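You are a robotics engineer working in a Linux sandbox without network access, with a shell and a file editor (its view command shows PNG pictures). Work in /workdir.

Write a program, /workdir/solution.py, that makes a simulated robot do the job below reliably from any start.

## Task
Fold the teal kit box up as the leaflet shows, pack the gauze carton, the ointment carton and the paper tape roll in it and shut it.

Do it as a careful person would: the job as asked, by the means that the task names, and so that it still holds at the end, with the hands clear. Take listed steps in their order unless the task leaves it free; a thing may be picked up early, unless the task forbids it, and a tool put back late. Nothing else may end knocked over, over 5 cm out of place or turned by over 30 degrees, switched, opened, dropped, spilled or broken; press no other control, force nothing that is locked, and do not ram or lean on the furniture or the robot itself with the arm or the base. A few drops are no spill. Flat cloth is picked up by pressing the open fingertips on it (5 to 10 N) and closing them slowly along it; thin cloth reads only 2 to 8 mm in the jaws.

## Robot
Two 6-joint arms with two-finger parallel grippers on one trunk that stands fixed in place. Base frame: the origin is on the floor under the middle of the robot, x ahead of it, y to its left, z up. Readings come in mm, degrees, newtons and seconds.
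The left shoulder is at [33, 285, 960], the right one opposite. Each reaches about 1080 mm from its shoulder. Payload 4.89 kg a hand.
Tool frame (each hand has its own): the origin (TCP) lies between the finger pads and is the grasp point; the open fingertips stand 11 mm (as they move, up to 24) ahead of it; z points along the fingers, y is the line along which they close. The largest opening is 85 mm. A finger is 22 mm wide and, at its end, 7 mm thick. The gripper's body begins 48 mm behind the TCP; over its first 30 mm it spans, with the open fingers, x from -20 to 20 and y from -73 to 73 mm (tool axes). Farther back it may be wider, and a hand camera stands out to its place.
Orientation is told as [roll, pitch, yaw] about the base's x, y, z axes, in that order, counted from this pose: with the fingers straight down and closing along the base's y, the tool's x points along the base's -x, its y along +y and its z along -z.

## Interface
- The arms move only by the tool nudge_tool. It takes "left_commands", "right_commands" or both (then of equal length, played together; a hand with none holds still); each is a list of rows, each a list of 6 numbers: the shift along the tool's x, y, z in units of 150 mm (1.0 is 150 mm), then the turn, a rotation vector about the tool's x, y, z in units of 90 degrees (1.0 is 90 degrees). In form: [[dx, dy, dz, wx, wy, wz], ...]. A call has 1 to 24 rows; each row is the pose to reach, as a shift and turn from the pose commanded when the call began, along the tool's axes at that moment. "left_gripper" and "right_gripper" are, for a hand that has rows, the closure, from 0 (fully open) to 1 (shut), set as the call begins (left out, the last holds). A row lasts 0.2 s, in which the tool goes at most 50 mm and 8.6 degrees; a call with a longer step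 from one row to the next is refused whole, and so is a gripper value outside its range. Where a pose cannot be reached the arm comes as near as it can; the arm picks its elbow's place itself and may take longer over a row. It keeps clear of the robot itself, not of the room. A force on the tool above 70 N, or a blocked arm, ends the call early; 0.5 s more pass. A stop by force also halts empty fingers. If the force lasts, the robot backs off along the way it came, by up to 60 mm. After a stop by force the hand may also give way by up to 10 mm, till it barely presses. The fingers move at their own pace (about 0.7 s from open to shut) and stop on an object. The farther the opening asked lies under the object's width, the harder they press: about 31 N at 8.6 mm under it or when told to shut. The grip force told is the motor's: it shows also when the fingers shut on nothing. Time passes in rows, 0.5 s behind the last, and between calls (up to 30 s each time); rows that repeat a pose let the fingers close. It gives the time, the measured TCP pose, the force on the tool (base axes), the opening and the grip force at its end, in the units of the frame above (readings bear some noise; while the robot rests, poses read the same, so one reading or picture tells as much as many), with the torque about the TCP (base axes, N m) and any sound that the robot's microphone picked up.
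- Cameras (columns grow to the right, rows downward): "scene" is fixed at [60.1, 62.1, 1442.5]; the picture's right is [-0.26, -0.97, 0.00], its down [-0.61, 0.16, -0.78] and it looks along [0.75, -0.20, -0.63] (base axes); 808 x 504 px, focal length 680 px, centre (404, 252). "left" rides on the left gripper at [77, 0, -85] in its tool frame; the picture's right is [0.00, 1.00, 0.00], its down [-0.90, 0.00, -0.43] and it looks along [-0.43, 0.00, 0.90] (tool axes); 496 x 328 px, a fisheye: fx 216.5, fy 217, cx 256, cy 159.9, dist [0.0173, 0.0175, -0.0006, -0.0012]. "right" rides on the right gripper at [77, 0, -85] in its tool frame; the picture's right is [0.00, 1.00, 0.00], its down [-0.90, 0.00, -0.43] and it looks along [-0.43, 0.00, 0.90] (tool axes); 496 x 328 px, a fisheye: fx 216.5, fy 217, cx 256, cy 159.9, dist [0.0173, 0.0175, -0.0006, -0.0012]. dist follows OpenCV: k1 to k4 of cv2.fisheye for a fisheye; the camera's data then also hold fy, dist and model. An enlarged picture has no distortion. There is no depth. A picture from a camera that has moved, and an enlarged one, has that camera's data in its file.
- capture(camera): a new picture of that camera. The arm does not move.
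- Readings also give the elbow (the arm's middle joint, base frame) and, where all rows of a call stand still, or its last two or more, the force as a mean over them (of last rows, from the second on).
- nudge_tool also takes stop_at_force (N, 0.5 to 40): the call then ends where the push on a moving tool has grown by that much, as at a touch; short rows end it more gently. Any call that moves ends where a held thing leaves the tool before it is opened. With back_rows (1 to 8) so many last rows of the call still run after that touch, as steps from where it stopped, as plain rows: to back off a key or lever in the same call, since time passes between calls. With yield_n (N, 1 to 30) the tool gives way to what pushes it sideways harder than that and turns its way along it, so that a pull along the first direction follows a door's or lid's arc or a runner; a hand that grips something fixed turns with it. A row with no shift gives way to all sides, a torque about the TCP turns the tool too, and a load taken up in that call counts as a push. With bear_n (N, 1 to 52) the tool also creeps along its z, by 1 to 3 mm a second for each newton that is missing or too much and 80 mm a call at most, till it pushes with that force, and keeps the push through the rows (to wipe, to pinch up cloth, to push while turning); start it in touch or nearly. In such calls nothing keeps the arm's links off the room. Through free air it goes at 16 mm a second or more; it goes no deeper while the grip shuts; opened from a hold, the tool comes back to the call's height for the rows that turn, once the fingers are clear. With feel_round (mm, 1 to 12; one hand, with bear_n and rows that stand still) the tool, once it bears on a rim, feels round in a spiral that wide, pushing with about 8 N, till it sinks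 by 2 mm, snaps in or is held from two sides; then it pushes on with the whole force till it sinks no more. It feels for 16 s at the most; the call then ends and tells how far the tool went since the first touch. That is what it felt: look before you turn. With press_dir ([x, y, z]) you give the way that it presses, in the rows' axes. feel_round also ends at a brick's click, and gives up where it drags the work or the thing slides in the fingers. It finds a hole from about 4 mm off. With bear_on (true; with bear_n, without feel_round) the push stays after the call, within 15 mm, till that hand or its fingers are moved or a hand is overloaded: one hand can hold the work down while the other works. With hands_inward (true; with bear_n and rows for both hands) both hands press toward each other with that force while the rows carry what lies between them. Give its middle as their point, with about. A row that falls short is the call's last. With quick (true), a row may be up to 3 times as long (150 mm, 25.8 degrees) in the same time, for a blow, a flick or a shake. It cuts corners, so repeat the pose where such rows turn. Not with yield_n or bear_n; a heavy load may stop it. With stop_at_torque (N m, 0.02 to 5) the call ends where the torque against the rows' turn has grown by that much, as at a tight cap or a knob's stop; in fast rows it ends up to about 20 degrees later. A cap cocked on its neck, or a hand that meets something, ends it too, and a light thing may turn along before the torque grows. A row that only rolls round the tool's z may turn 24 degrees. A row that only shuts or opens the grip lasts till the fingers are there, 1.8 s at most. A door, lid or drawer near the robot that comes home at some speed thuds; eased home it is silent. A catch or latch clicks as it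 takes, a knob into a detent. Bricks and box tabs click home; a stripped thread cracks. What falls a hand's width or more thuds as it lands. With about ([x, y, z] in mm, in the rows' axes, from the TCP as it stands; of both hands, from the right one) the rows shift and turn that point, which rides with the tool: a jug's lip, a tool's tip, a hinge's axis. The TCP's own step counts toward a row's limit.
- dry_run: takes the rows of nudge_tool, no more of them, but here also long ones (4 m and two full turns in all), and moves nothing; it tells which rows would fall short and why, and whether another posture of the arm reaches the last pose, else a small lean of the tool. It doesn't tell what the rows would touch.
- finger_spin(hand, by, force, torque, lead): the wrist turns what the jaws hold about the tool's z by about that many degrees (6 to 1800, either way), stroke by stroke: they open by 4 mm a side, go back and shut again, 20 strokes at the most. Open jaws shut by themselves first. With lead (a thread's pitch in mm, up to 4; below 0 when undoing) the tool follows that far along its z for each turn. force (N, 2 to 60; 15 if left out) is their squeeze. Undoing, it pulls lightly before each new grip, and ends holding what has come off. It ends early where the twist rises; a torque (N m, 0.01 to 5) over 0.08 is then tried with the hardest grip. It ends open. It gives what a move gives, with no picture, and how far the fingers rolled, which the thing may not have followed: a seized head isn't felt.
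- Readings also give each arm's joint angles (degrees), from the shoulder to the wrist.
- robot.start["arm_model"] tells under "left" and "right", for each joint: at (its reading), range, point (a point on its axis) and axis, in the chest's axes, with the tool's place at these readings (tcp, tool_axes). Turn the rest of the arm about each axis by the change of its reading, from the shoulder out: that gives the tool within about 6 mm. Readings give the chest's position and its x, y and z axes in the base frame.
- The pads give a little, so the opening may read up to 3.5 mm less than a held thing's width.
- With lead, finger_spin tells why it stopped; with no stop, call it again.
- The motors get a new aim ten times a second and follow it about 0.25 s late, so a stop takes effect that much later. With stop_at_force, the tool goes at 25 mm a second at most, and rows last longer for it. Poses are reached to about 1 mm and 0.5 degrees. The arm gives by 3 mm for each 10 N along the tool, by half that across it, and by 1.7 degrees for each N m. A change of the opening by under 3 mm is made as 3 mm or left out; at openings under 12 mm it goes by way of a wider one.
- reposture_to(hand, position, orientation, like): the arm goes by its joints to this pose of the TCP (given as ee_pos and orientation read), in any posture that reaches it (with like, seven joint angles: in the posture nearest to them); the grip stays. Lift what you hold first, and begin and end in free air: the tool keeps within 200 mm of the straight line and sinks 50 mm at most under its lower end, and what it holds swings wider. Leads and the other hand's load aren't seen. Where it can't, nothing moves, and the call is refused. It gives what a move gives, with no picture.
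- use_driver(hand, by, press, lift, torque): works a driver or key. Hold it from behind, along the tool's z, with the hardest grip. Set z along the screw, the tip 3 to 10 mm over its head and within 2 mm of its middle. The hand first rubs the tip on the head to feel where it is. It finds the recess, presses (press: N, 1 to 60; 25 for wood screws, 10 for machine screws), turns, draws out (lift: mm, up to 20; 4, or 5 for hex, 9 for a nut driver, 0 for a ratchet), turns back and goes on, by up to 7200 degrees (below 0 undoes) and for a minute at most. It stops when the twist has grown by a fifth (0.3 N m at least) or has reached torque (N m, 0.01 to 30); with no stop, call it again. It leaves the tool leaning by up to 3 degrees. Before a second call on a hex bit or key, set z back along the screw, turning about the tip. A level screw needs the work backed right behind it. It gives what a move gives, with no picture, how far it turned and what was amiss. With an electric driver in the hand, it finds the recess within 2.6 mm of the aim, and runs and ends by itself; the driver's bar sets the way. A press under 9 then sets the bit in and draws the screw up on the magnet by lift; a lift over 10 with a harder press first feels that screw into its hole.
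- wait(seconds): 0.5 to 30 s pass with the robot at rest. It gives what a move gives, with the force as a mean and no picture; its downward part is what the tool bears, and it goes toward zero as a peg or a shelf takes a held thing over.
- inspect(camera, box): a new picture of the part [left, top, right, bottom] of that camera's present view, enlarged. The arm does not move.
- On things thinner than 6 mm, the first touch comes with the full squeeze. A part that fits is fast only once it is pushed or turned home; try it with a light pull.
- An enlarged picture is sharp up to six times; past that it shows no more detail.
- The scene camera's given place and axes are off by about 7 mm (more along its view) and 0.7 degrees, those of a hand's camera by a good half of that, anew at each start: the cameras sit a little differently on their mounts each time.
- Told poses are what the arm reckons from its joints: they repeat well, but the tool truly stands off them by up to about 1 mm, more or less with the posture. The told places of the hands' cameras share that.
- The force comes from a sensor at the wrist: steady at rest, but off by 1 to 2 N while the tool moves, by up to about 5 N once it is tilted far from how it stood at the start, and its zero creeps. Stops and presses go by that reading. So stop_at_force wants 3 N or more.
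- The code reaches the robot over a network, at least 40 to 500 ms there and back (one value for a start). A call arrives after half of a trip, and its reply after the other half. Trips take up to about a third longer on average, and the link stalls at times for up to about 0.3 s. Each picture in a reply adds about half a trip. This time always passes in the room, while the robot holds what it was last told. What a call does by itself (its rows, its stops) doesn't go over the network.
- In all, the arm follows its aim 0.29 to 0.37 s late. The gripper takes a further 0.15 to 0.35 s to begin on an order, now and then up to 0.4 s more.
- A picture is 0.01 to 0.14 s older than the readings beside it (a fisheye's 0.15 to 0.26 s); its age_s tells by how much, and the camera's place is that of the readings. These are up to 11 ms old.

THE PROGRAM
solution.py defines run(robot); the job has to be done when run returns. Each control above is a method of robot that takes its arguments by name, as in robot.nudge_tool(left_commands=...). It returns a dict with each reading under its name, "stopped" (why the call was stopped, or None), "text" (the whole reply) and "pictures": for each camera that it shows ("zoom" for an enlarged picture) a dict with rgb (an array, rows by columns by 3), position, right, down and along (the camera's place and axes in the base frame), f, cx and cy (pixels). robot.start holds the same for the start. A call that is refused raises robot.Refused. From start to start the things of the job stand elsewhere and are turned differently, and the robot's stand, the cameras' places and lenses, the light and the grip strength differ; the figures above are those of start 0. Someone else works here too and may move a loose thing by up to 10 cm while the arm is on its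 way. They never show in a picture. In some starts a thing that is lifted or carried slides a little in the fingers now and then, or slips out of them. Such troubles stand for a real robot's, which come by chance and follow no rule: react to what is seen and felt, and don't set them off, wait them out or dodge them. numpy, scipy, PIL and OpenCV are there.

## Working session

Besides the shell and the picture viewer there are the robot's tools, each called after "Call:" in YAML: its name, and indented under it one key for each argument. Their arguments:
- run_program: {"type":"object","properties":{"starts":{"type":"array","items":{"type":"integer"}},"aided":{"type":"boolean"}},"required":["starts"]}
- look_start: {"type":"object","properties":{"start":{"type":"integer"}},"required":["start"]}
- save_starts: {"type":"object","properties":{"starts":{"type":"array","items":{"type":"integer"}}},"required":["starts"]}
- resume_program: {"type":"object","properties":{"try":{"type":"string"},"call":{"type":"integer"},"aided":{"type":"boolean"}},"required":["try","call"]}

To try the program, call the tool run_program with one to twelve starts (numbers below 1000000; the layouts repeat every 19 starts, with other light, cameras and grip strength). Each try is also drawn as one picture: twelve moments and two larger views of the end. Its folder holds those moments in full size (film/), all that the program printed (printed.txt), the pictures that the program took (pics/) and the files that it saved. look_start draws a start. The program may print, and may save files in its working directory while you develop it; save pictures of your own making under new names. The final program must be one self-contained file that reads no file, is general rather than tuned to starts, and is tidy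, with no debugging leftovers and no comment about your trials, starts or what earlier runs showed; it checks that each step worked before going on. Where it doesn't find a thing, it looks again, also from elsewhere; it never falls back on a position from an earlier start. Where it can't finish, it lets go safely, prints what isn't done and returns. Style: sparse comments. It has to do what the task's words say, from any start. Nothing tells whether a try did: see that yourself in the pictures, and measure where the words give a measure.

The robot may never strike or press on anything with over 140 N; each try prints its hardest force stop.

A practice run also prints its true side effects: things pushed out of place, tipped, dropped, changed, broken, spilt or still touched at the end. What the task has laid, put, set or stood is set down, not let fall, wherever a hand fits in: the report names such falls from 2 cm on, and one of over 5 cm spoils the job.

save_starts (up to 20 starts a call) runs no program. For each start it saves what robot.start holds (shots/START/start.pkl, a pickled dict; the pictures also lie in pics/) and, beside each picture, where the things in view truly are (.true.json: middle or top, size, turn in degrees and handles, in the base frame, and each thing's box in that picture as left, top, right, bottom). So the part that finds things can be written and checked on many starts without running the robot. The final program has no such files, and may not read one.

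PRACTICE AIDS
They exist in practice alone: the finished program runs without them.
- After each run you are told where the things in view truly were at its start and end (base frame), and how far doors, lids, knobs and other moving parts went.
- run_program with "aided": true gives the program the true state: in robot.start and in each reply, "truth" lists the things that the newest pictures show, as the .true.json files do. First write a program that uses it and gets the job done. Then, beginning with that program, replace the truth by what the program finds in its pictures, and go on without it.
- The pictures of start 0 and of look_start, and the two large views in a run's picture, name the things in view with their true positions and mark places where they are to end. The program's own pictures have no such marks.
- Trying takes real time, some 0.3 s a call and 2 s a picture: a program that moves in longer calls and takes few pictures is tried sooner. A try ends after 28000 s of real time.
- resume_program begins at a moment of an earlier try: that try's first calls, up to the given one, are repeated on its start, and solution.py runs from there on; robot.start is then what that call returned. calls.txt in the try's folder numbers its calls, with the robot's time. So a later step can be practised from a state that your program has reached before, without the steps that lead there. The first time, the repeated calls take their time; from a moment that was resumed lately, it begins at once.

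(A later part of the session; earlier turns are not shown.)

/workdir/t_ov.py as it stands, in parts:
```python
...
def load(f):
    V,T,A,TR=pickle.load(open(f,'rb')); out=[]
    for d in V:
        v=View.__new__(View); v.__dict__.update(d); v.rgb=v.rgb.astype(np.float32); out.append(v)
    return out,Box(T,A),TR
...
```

```bash
cd /workdir && cat sol/p4_room.py; for s in 1; do awk '/shift_item/{n++} n>=1' runs/043_start$s/log.txt | tail -n 75 | cut -c1-170; done
```

```text
# ---------------------------------------------------------------- the room

def plane(T, xs, ys):
    """The points of a raster in the plane of T, by x and y."""
    return apply(T, grid(xs, ys, [0])).reshape(len(xs), len(ys), 3)


def darkening(views, T, xs, ys, width):
    """How steeply the table's plane darkens along x and y, as a mean over the views; teal does not count."""
    total, count = 0, 0.5
    for view in views:
        rgb = view.sample(plane(T, xs, ys))
        light = np.where(tealness(rgb) < 0.02, np.log(rgb[..., 0] + rgb[..., 1] + 10), np.nan)
        slope = -np.stack(np.gradient(cv2.GaussianBlur(light, (0, 0), width)), -1)
        size = np.linalg.norm(slope, axis=-1, keepdims=True)
        total = total + np.nan_to_num(slope / (size + 0.04 / width))
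        count = count + np.isfinite(size)
    return total / count ** 0.7


def strongest_line(views, T, xs, ys, turns=(0,), width=1):
    """The line across x at which the plane darkens most: its strength, and axes that have it as their y."""
    points, slope, best = grid(xs, ys), darkening(views, T, xs, ys, width).reshape(-1, 2), []
    for turn in turns:
        across, along = rot(turn * Z)[:2, :2].T
        score = np.maximum(slope @ across - np.abs(slope @ along), 0)
        sums = np.histogram(points @ across, xs - (xs[1] - xs[0]) / 2, weights=score)[0]
        sums = np.convolve(sums, [0.5, 1, 0.5], 'same')
        best.append((sums.max(), turn, xs[sums.argmax()]))
    strength, turn, distance = max(best)
    return strength, T @ frame(rot(turn * Z)) @ frame(p=distance * X)


def find_edge(box, views):
    """The table's axes: the origin on its front edge, x off that edge, y along it away from the robot."""
    lines = [strongest_line(views, box.T @ frame(np.diag([side, 1, 1]), 45 * Y), np.arange(60, 340, 4.0),
                            np.arange(-480, 480, 4.0), np.arange(-42, 42, 0.5)) for side in (1, -1)]
    T = max(lines, key=lambda line: line[0])[1]
    T = strongest_line(views, T, np.arange(-24, 24.0), np.arange(-400, 400.0), np.arange(-2, 2, 0.1), 2)[1]
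    return T @ np.diag([1, np.sign(T[:3, 1] @ T[:3, 3]), 1, 1])


def find_ends(T, views, things):
    """Where along the edge the table ends, beyond the points of the things on it."""
    ends = []
    for sign in (-1, 1):
        first = (sign * apply(np.linalg.inv(T), things)[:, 1]).max() + 15
        line = strongest_line(views, T @ frame(np.column_stack([sign * Y, -X, Z])),
                              np.arange(first, first + 360, 4.0), np.arange(20, 500, 4.0))[1]
        ends.append(apply(np.linalg.inv(T), line[:3, 3])[1])
    return ends


LEAFLET = (324, 420)  # up its slope and across
LEAFLET_LEAN = 35


def find_leaflet(T, views):
    """The leaflet's axes: the origin in the middle of its foot, x up its slope, z out of its face."""
    foot = strongest_line(views, T, np.arange(-460, -260, 3.0), np.arange(-360, 360, 3.0), np.arange(-6, 6, 0.5))[1]
    F = foot @ frame(rot([0, -90 - LEAFLET_LEAN, 0]) @ np.diag([1, 1, -1]))
    xs, ys, wide = np.arange(6, LEAFLET[0], 5.0), np.arange(-500, 500, 5.0), LEAFLET[1] // 5
    sides = darkening(views, F, xs, ys, 1)[..., 1].mean(0)
    teal = np.mean([tealness(view.sample(plane(F, xs, ys))) > 0.08 for view in views], (0, 1))
    score = np.convolve(teal, np.ones(wide + 1), 'valid') / teal.sum() + sides[wide:] - sides[:-wide]
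    return F @ frame(p=ys[score.argmax() + wide // 2] * Y)


GAUZE, OINTMENT, TAPE = 'gauze carton', 'ointment carton', 'paper tape roll'
SIZES = {GAUZE: (58, 55, 22), OINTMENT: (92, 28, 21), TAPE: (44, 44, 19)}


def item_block(name, pose, margin=0.0):
    half = np.array(SIZES[name]) * [0.5, 0.5, 1] + margin
    return block(pose, half * [-1, -1, 0], half)


def item_balls(name):
    """Balls that cover an item, in its own axes."""
    length, width, height = SIZES[name]
    if name == TAPE:
        return np.array([(*(13 * rot(turn * Z)[0, :2]), height / 2, 9.5) for turn in range(0, 360, 45)])
    spots = grid(span(10 - length / 2, length / 2 - 10, 14), span(10 - width / 2, width / 2 - 10, 14), [height / 2])
    return np.c_[spots, np.full(len(spots), 10.5)]


def ring_mean(image, inner, outer, step):
    axis = step * np.arange(-int(outer / step), int(outer / step) + 1)
    radius = np.hypot(*np.meshgrid(axis, axis))
    kernel = ((radius >= inner) & (radius <= outer)).astype(np.float32)
    known = cv2.filter2D(np.isfinite(image).astype(np.float32), -1, kernel)
    total = cv2.filter2D(np.nan_to_num(image).astype(np.float32), -1, kernel)
    return np.where(known > 0.8 * kernel.sum(), total / np.maximum(known, 1), np.nan)


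def tints(rgb, ground):
    """Logarithms of red, green and blue against the usual colour of the ground."""
    ground = ground[np.isfinite(ground[..., 0])]
    plain = ground[tealness(ground) < 0.05]
    usual = np.median(plain if len(plain) > 10 else np.vstack([ground, [120, 105, 85]]), 0)
    return np.moveaxis(np.log((rgb + 8) / (usual + 8)), -1, 0)


def likeness(name, rgb, step):
    """How much each place of a top view looks like the middle of this item; about 1 where it is."""
    r, g, b = tints(rgb, rgb)
    if name == TAPE:
        hole, ring, around = (ring_mean(b + r, *radii, step) for radii in ((0, 10), (14.5, 20.5), (25, 31)))
        return np.minimum(0.6 * (ring - hole), 1.25 * (ring - around) + 0.5)
    tint = b - g - 0.45 * (g - r) - 0.17 if name == GAUZE else r - g - 0.06 - np.maximum(g - b, 0)
    return ring_mean(np.clip(tint / 0.12, 0, 1), 0, 26 if name == GAUZE else 18, step)


def spot_item(name, views, T, xs, ys, most=1):
    """The likeliest place of an item that lies on the plane of T, and how sure that is."""
    points = plane(T, xs, ys)
    maps = np.array([likeness(name, view.sample(points + SIZES[name][2] * Z), xs[1] - xs[0]) for view in views])
    score = np.nansum(np.clip(maps, -0.2, most), 0) / (np.isfinite(maps).sum(0) + 0.4)
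    return points.reshape(-1, 3)[score.argmax()], score.max()


def fit_carton(name, views, place):
    """The pose at which the carton's silhouette stands out best from its ground."""
    length, width, height = SIZES[name]
    rim = np.array([row for s in (-0.5, 0.5) for t in np.linspace(-0.42, 0.42, 12)
                    for row in ((t * length, s * width, 0, 0, 2 * s, 0), (s * length, t * width, 0, 2 * s, 0, 0))])
    around = place + 70 * np.array([rot(turn * Z)[0] for turn in range(0, 360, 6)])
    grounds = [(view, view.sample(around)) for view in views if view.shows(view.project(around)).sum() > 15]

    def contrast(view, ground, points):
        rgb = view.sample(points)
        r, g, b = tints(rgb, ground)
        return np.minimum(np.abs(r - g) + np.abs(b - g) + np.maximum(b, 0), 0.35) * (tealness(rgb) < 0.12)

    yaw = 0
    for turns, radius, step, band in ((range(0, 180, 6), 40, 4, 4), (range(-6, 7, 2), 5, 1, 2), (range(-2, 3), 1, 0.5, 1.2)):
        places, best = place + grid(*[span(-radius, radius, step)] * 2, [0]), []
        for turn in turns:
            R = rot((yaw + turn) * Z)
            points, normals, score = rim[:, :3] @ R.T, rim[:, 3:] @ R.T, np.zeros(len(places))
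            for view, ground in grounds:
                facing = (dot(normals, view.eye() - place - points) > 0)[:, None]
                inner = points + np.where(facing, band * (Z - 0.5 * normals), height * Z - band * normals)
                outer = points + np.where(facing, 0, height * Z) + band * normals
                score += np.nansum(contrast(view, ground, places[:, None] + inner)
                                   - contrast(view, ground, places[:, None] + outer), 1)
            best.append((score.max(), yaw + turn, tuple(places[score.argmax()])))
        _, yaw, place = max(best)
        place = np.array(place)
    return frame(rot(yaw * Z), place)


def find_item(name, views, T, xs, ys):
    """The pose of an item on the plane of T, or None."""
    place, sure = spot_item(name, views, T, xs, ys)
    if sure < 0.2:
        return None
    if name == TAPE:
        return frame(p=spot_item(name, views, frame(p=place), *[np.arange(-42, 43.0)] * 2, most=5)[0])
    return fit_carton(name, views, place)
 355 see -46,70,0.4 err [ 0.7 -1.1] 0.3 0.91/433 sd0.3
#355 fold back 90
   plan r[180,60,0] l[10,5,3,30,0,0]
 364 see -47,69,0.3 err [ 1.3 -0.2] 0.2 0.87/543 sd0.3
 376 see -48,68,-0.1 err [0.2 0.3] -0.2 0.86/503 sd0.3 back=36(36)
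#376 lay_lid_flat
   plan r[0,0,0] l[0,-10,3,180,-15,0]
 383 see -49,69,-0.3 err [0.9 0.6] -0.4 0.88/473 sd0.2
 394 see -49,69,-0.2 err [1.1 0.8] -0.3 0.94/543 sd1.4 back=4(3) lid=-1(-0)
#394 carry
   plan l[0,0]
 401 see -49,70,-0.3 err [1.9 0.2] -0.4 0.90/449 sd0.2
 409 see -46,-84,-0.6 err [2.5 0.1] -0.6 0.96/533 sd0.2
#409 fold far wing 166
   plan l[0,27,-30] r[270,20]
 417 see -45,-85,-0.3 err [ 1.1 -0.3] -0.4 0.90/517 sd0.2
 429 see -42,-83,-0.2 err [0.8 0.5] -0.2 0.92/519 sd0.5 fw=97(96)
#429 lay_lid_flat
#429 fold near wing 169
   plan r[180,45,0] l[-20,204,3,330,-15,-15]
 435 see -42,-83,-0.1 err [0.9 0.3] -0.2 0.92/524 sd0.3 front=84(89)
 450 see -42,-82,0.1 err [1.9 0. ] 0.0 0.91/564 sd0.5 nw=95(96)
#450 lay_lid_flat
#450 fold flap 112
   plan r[180,60,24] l[0,215,3,0,0,-15]
 455 see -42,-83,0.2 err [1.  0.2] 0.1 0.93/564 sd0.2 front=84(89)
 469 see -41,-82,0.5 err [0.3 0. ] 0.4 0.91/574 sd0.5 front=83(89) flap=62(64)
#469 lay_lid_flat
#469 shift_item gauze carton
   plan r turn 0 lean 0 [0, 0, 0, 0] [-30, -20, 3, 270]
 476 gauze box -342,-152,90 err [2.6 0.1] 1 z751
 486 gauze box -343,-152,86 err [2.  0.5] 2 z751
   plan r turn 0 lean 0 [0, 0, 0, 0] [-30, -20, 3, 270]
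 491 gauze box -343,-152,86 err [2.  0.5] 2 z751
 506 gauze box -30,-12,-89 err [ 5.1 -5.6] 1 z754
 509 see -41,-81,0.3 err [ 0.8 -0.8] 0.2 0.87/369 sd0.3
#509 shift_item ointment carton
   plan r turn 0 lean 30 [0, 0, 0, 180] [22, 44, 3, 180]
 516 ointm box -148,556,-32 err [-0.1  0.6] -1 z750
  STOP 522 stopped in row 24 (right hand): the held thing left the tool; the comm
 527 ointm box -109,253,-85 err [ 0.2 -0.3] -1 z750
   plan r turn 0 lean 0 [0, 0, 0, 42] [8, 48, 3, 180]
 532 ointm box -110,253,-84 err [ 0.7 -0.3] -0 z750
 545 ointm box 9,49,-0 err [1.2 1.7] 0 z753
 548 see -28,-81,-10.0 err [ 1.1 -0.3] -0.1 0.90/534 sd0.2
 551 gauze box -31,-16,-90 err [ 3.6 -2.6] 0 z754
#551 shift_item gauze carton
   plan l turn 0 lean 0 [0, 0, 0, 180] [-290, -358, 0, 0]
 557 gauze box -31,-19,-89 err [ 1.6 -0.1] 1 z754
 571 gauze box -213,-317,10 err [ 2.1 -0.5] 1 z751
 574 ointm box -12,48,10 err [ 1.2 -0.3] 0 z753
#574 shift_item ointment carton
   plan r turn 0 lean 0 [0, 0, 0, 0] [-380, -238, 0, 240]
 579 ointm box -10,47,10 err [-0.3 -0.3] 0 z753
 596 ointm box -322,-215,70 err [2.1 0.6] 0 z750
#596 carry
   plan l[0,0]
 603 see -28,-80,-10.1 err [ 1.5 -0.3] -0.2 0.92/557 sd0.2
 611 see -46,-84,-0.2 err [ 1.6 -0. ] -0.3 0.91/509 sd0.3
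#611 shift_item paper tape roll
   plan l turn 0 lean 0 [0, 0, 0, 0] [32, -26, 3, 90]
 617 paper box -52,-240,-45 err [ 1.6 -0.2] 19 z749
 631 paper box 31,-27,-90 err [1.6 0.9] 19 z752
 634 see -46,-84,-0.1 err [2.5 0.8] -0.2 0.86/414 sd0.2
#634 shut
   plan r[180,60,0] l[0,90,0]
 641 see -45,-84,0.1 err [ 1.9 -0. ] 0.1 0.92/464 sd0.2 top=76(83)
 656 see -46,-89,-6.4 err [ 1.6 -1.1] -0.5 0.86/378 sd0.4 front=82(89) top=75(83) back=89(88) lid=91(92)
#656 push_in
   plan l[0,15]
 661 see -46,-89,-6.4 err [ 1.9 -1. ] -0.5 0.96/213 sd0.3 top=75(83)
 668 see -124,-86,-2.7 err [1.9 0.3] 0.2 0.96/208 sd2.1 top=75(83) lid=92(92)
 683 see1 -124,-88,-2.7 err [0.2 1.4] 0.2 0.84/1012 sd0.5 top=66(83) inner=80(96) lid=93(92) flap=68(88) ns=131(92) nfe=106(90) nw=127(96) ffe=82(90) fbe=130(94) fw=128(9
#683 let_go
# 683 end {'front': 89, 'top': 83, 'inner': 96, 'back': 88, 'lid': 92, 'flap': 88, 'ns': 92, 'nfe': 90, 'nbe': 93, 'nw': 96, 'fs': 89, 'ffe': 90, 'fbe': 94, 'fw': 96}
```

```bash
cd /workdir && cat t_hist.py; sed -n 510,548p runs/043_start1/calls.txt | cut -c1-150; python - <<'E'
import pickle,glob
for f in sorted(glob.glob('runs/043_start1/v5[0-4]*.pkl')):
    V,T,A,TR=pickle.load(open(f,'rb')); b=TR['teal kit box']; o=TR['ointment carton']; print(f[-8:],b['centre'],b['yaw'],o['centre'],o['yaw'])
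E
```

```text
import pickle,glob,sys
import numpy as np
K=['left side','right side','left front ear','right front ear','left back ear','right back ear','front wall','wall top','inner wall','back wall','lid']
for run in sys.argv[1:]:
    run,*lim=run.split(':'); lo,hi=(map(int,lim) if lim else (0,9999)); print(run,K); last=None
    for f in sorted(glob.glob(f'runs/{run}/v*.pkl'),key=lambda f:int(f.split('/v')[1][:-4])):
        n=int(f.split('/v')[1][:-4])
        if not lo<=n<=hi: continue
        V,T,A,TR=pickle.load(open(f,'rb'))
        r=[round(TR.get('teal kit box '+k,{}).get('now',-99)) for k in K]
        if r!=last: print(n,*[f'{v:4d}' for v in r])
        last=r
510 1318.8 s nudge_tool
511 1324.6 s nudge_tool
512 1327.3 s nudge_tool
513 1329.4 s nudge_tool
514 1329.8 s inspect
515 1330.4 s inspect
516 1331.0 s capture
517 1334.6 s nudge_tool
518 1336.4 s nudge_tool
519 1339.5 s nudge_tool
520 1341.9 s nudge_tool
521 1344.9 s nudge_tool
522 1350.8 s nudge_tool
523 1353.3 s nudge_tool
524 1355.0 s nudge_tool
525 1355.4 s inspect
526 1356.0 s inspect
527 1356.6 s capture
528 1360.8 s nudge_tool
529 1362.8 s nudge_tool
530 1363.2 s inspect
531 1363.9 s inspect
532 1364.5 s capture
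533 1368.0 s nudge_tool
534 1369.9 s nudge_tool
535 1372.7 s nudge_tool
536 1375.2 s nudge_tool
537 1378.3 s nudge_tool
538 1382.6 s nudge_tool
539 1385.3 s nudge_tool
540 1388.1 s nudge_tool
541 1390.6 s nudge_tool
542 1393.5 s nudge_tool
543 1393.9 s inspect
544 1394.5 s inspect
545 1395.1 s capture
546 1396.3 s inspect
547 1397.0 s inspect
548 1397.6 s capture
v506.pkl [548.0, -142.0, 741.0] -135.0 [1048.0, -430.0, 750.0] -166.0
v509.pkl [548.0, -142.0, 741.0] -135.0 [1048.0, -430.0, 750.0] -166.0
v516.pkl [548.0, -142.0, 741.0] -135.0 [1048.0, -430.0, 750.0] -166.0
v527.pkl [547.0, -142.0, 741.0] -136.0 [805.0, -243.0, 750.0] -39.0
v532.pkl [547.0, -142.0, 741.0] -136.0 [805.0, -243.0, 750.0] -39.0
v545.pkl [539.0, -152.0, 741.0] -145.0 [576.0, -185.0, 753.0] 45.0
v548.pkl [539.0, -152.0, 741.0] -145.0 [576.0, -185.0, 753.0] 45.0
```

```bash
cd /workdir && for s in 1 2 4 9 12; do echo == $s; grep -B1 -E "see[12]|TROUBLE" runs/043_start$s/log.txt | grep -v '^--' | cut -c1-175; done
```

```text
== 1
 180 see -47,69,0.3 err [ 0.9 -0.1] 0.3 0.91/498 sd0.2
 TROUBLE 185 Failed a finger does not bear on the box as it should in persist crease fold press
 668 see -124,-86,-2.7 err [1.9 0.3] 0.2 0.96/208 sd2.1 top=75(83) lid=92(92)
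 683 see1 -124,-88,-2.7 err [0.2 1.4] 0.2 0.84/1012 sd0.5 top=66(83) inner=80(96) lid=93(92) flap=68(88) ns=131(92) nfe=106(90) nw=127(96) ffe=82(90) fbe=130(94) fw=128(96)
== 2
 93 see -36,-43,1.2 err [-1.1 -0.5] 0.1 0.83/562 sd13.5 fs=123(83) ffe=-23(-1) fbe=-29(-1)
 107 see1 -36,-43,1.2 err [-0.4 -0.4] 0.1 0.99/954 sd1.0 fs=83(83) ffe=-1(-1) fbe=-2(-1)
 232 see -48,-42,-0.6 err [-0.6 -0.3] 0.4 0.92/511 sd5.1 fbe=91(93)
 246 see1 -48,-42,-0.6 err [-0.3  0.2] 0.3 0.95/1071 sd1.1 fbe=90(93)
== 4
 147 see -48,-35,0.1 err [1.2 0.7] 0.3 0.57/675 sd6.6 ns=118(83) nfe=-24(-1) nbe=-18(-1) fs=119(86) ffe=-31(-10) fbe=-43(-10)
 161 see1 -48,-35,-0.0 err [1.  0.6] 0.2 0.97/947 sd1.2 ns=83(83) nfe=-1(-1) nbe=0(-1)
== 9
 65 see -44,-8,1.0 err [-1.1 -0.6] 0.1 0.75/573 sd2.2 fs=81(83) ffe=-12(-1) fbe=-25(-1)
 79 see1 -44,-8,0.8 err [-0.7 -0.5] -0.0 0.98/730 sd1.3 fs=83(83) ffe=-2(-1) fbe=-1(-1)
 173 see -47,-10,0.5 err [ 1.3 -1.3] -0.4 0.90/396 sd3.2 nfe=90(96)
 188 see1 -46,-12,0.6 err [-0.4 -0.6] -0.3 0.94/802 sd14.9 nfe=92(96)
 200 see2 -46,-12,0.6 err [-0.4 -0.7] -0.3 0.96/798 sd14.7 nfe=93(96)
 TROUBLE 200 Failed the box was not found again in persist crease fold locate
 231 see -46,-11,0.7 err [-0.9 -0.1] -0.2 0.90/510 sd0.2
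 TROUBLE 236 Failed a finger does not bear on the box as it should in persist crease fold press
 456 see -47,-254,0.5 err [ 0.7 -1.4] 0.6 0.83/521 sd9.7 top=79(86) nw=112(96)
 472 see1 -47,-254,0.4 err [ 0.8 -1.4] 0.6 0.87/980 sd0.7 top=38(86) inner=120(93) nfe=82(90) nw=94(96) ffe=74(90)
== 12
 106 see -39,-59,0.7 err [-0.9 -1.1] -0.3 0.88/510 sd2.1 fs=81(82) ffe=-2(-1) fbe=-13(-1)
 122 see1 -39,-59,0.5 err [-0.5 -0.8] -0.4 0.99/916 sd0.9 fs=82(82) ffe=-1(-1) fbe=-1(-1)
 215 see -44,-57,0.2 err [-1.1 -0.7] 0.3 0.94/365 sd4.8 nfe=99(98)
 228 see1 -44,-57,0.2 err [-1.1 -0.6] 0.3 0.95/1173 sd0.7 nfe=98(98)
 248 see -44,-56,0.4 err [-0.3 -0.9] 0.5 0.92/433 sd6.0 fbe=94(93)
 262 see1 -45,-56,0.4 err [-0.7 -0.4] 0.4 0.96/1151 sd1.1 fbe=91(93)
 455 see -46,-236,0.2 err [ 0.1 -0.5] 0.2 0.89/680 sd9.6 front=82(89) top=79(86) nw=121(96)
 468 see1 -46,-236,0.3 err [ 1.  -0.4] 0.4 0.90/1102 sd10.5 top=65(86) inner=57(93) nfe=82(90) nbe=107(98) nw=132(96) ffe=82(90)
 478 see2 -46,-237,0.1 err [-0.2 -0.5] 0.1 0.96/988 sd9.5 top=42(86) inner=73(93) nfe=83(90) nw=141(96) ffe=130(90)
 TROUBLE 478 Failed the box was not found again in persist crease fold locate
```

```bash
cd /workdir && for s in 1 2 4 9 12; do echo == $s; awk '/^#.* fold /{printf "%s %s%s%s %s: ", $1,substr($3,1,1),substr($4,1,1),substr($5,1,1),$NF; p=1; n=0} p&&/see/{n++; if(n==2){for(i=7;i<=NF;i++) if($i~/=/) printf "%s ",$i; print ""; p=0}}' runs/043_start$s/log.txt | cut -c1-120 | grep -E " (fs|ns|fw|nw)"; done
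```

```text
== 1
#80 fs1 154: fs=84(85) ffe=-7(-7) fbe=-7(-7) 
#100 fs1 161: fs=92(92) ffe=-30(-30) fbe=-31(-30) 
#119 ns1 155: ns=88(88) nfe=-18(-19) nbe=-18(-19) 
#409 fw1 166: fw=97(96) 
#429 nw1 169: nw=95(96) 
== 2
#74 fs1 154: fs=123(83) ffe=-23(-1) fbe=-29(-1) 
#121 fs1 163: fs=94(93) ffe=-35(-33) fbe=-35(-35) 
#140 ns1 155: ns=87(88) nfe=-15(-15) nbe=-14(-15) 
#398 fw1 166: fw=87(86) 
#430 fw1 174: fw=102(102) 
#453 nw1 168: nw=95(96) 
== 4
#106 fs1 154: fs=119(86) ffe=-32(-10) fbe=-43(-10) 
#126 ns1 144: ns=118(83) nfe=-24(-1) nbe=-18(-1) fs=119(86) ffe=-31(-10) fbe=-43(-10) 
#161 ns1 152: ns=95(86) nfe=-13(-11) nbe=-14(-11) 
#180 ffe 154: ns=96(86) ffe=91(90) 
#202 nfe 162: ns=96(84) nfe=101(96) 
#402 fw1 166: fw=98(96) 
#422 nw1 168: front=82(90) nw=95(95) 
== 9
#45 fs1 154: fs=81(83) ffe=-12(-1) fbe=-25(-1) 
#79 fs1 163: fs=93(92) ffe=-32(-31) fbe=-30(-31) 
#98 ns1 156: ns=89(89) nfe=-22(-21) nbe=-21(-21) 
#401 fw1 166: top=81(86) fw=97(97) 
#434 nw1 169: top=79(86) nw=112(96) 
== 12
#86 fs1 154: fs=81(82) ffe=-2(-1) fbe=-13(-1) 
#136 fs1 164: fs=94(93) ffe=-35(-33) fbe=-35(-36) 
#156 ns1 155: ns=88(88) nfe=-16(-16) nbe=-16(-16) 
#384 fw1 166: fw=92(91) 
#416 fw1 174: fw=102(101) 
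#436 nw1 169: front=82(89) top=79(86) nw=121(96) 
```

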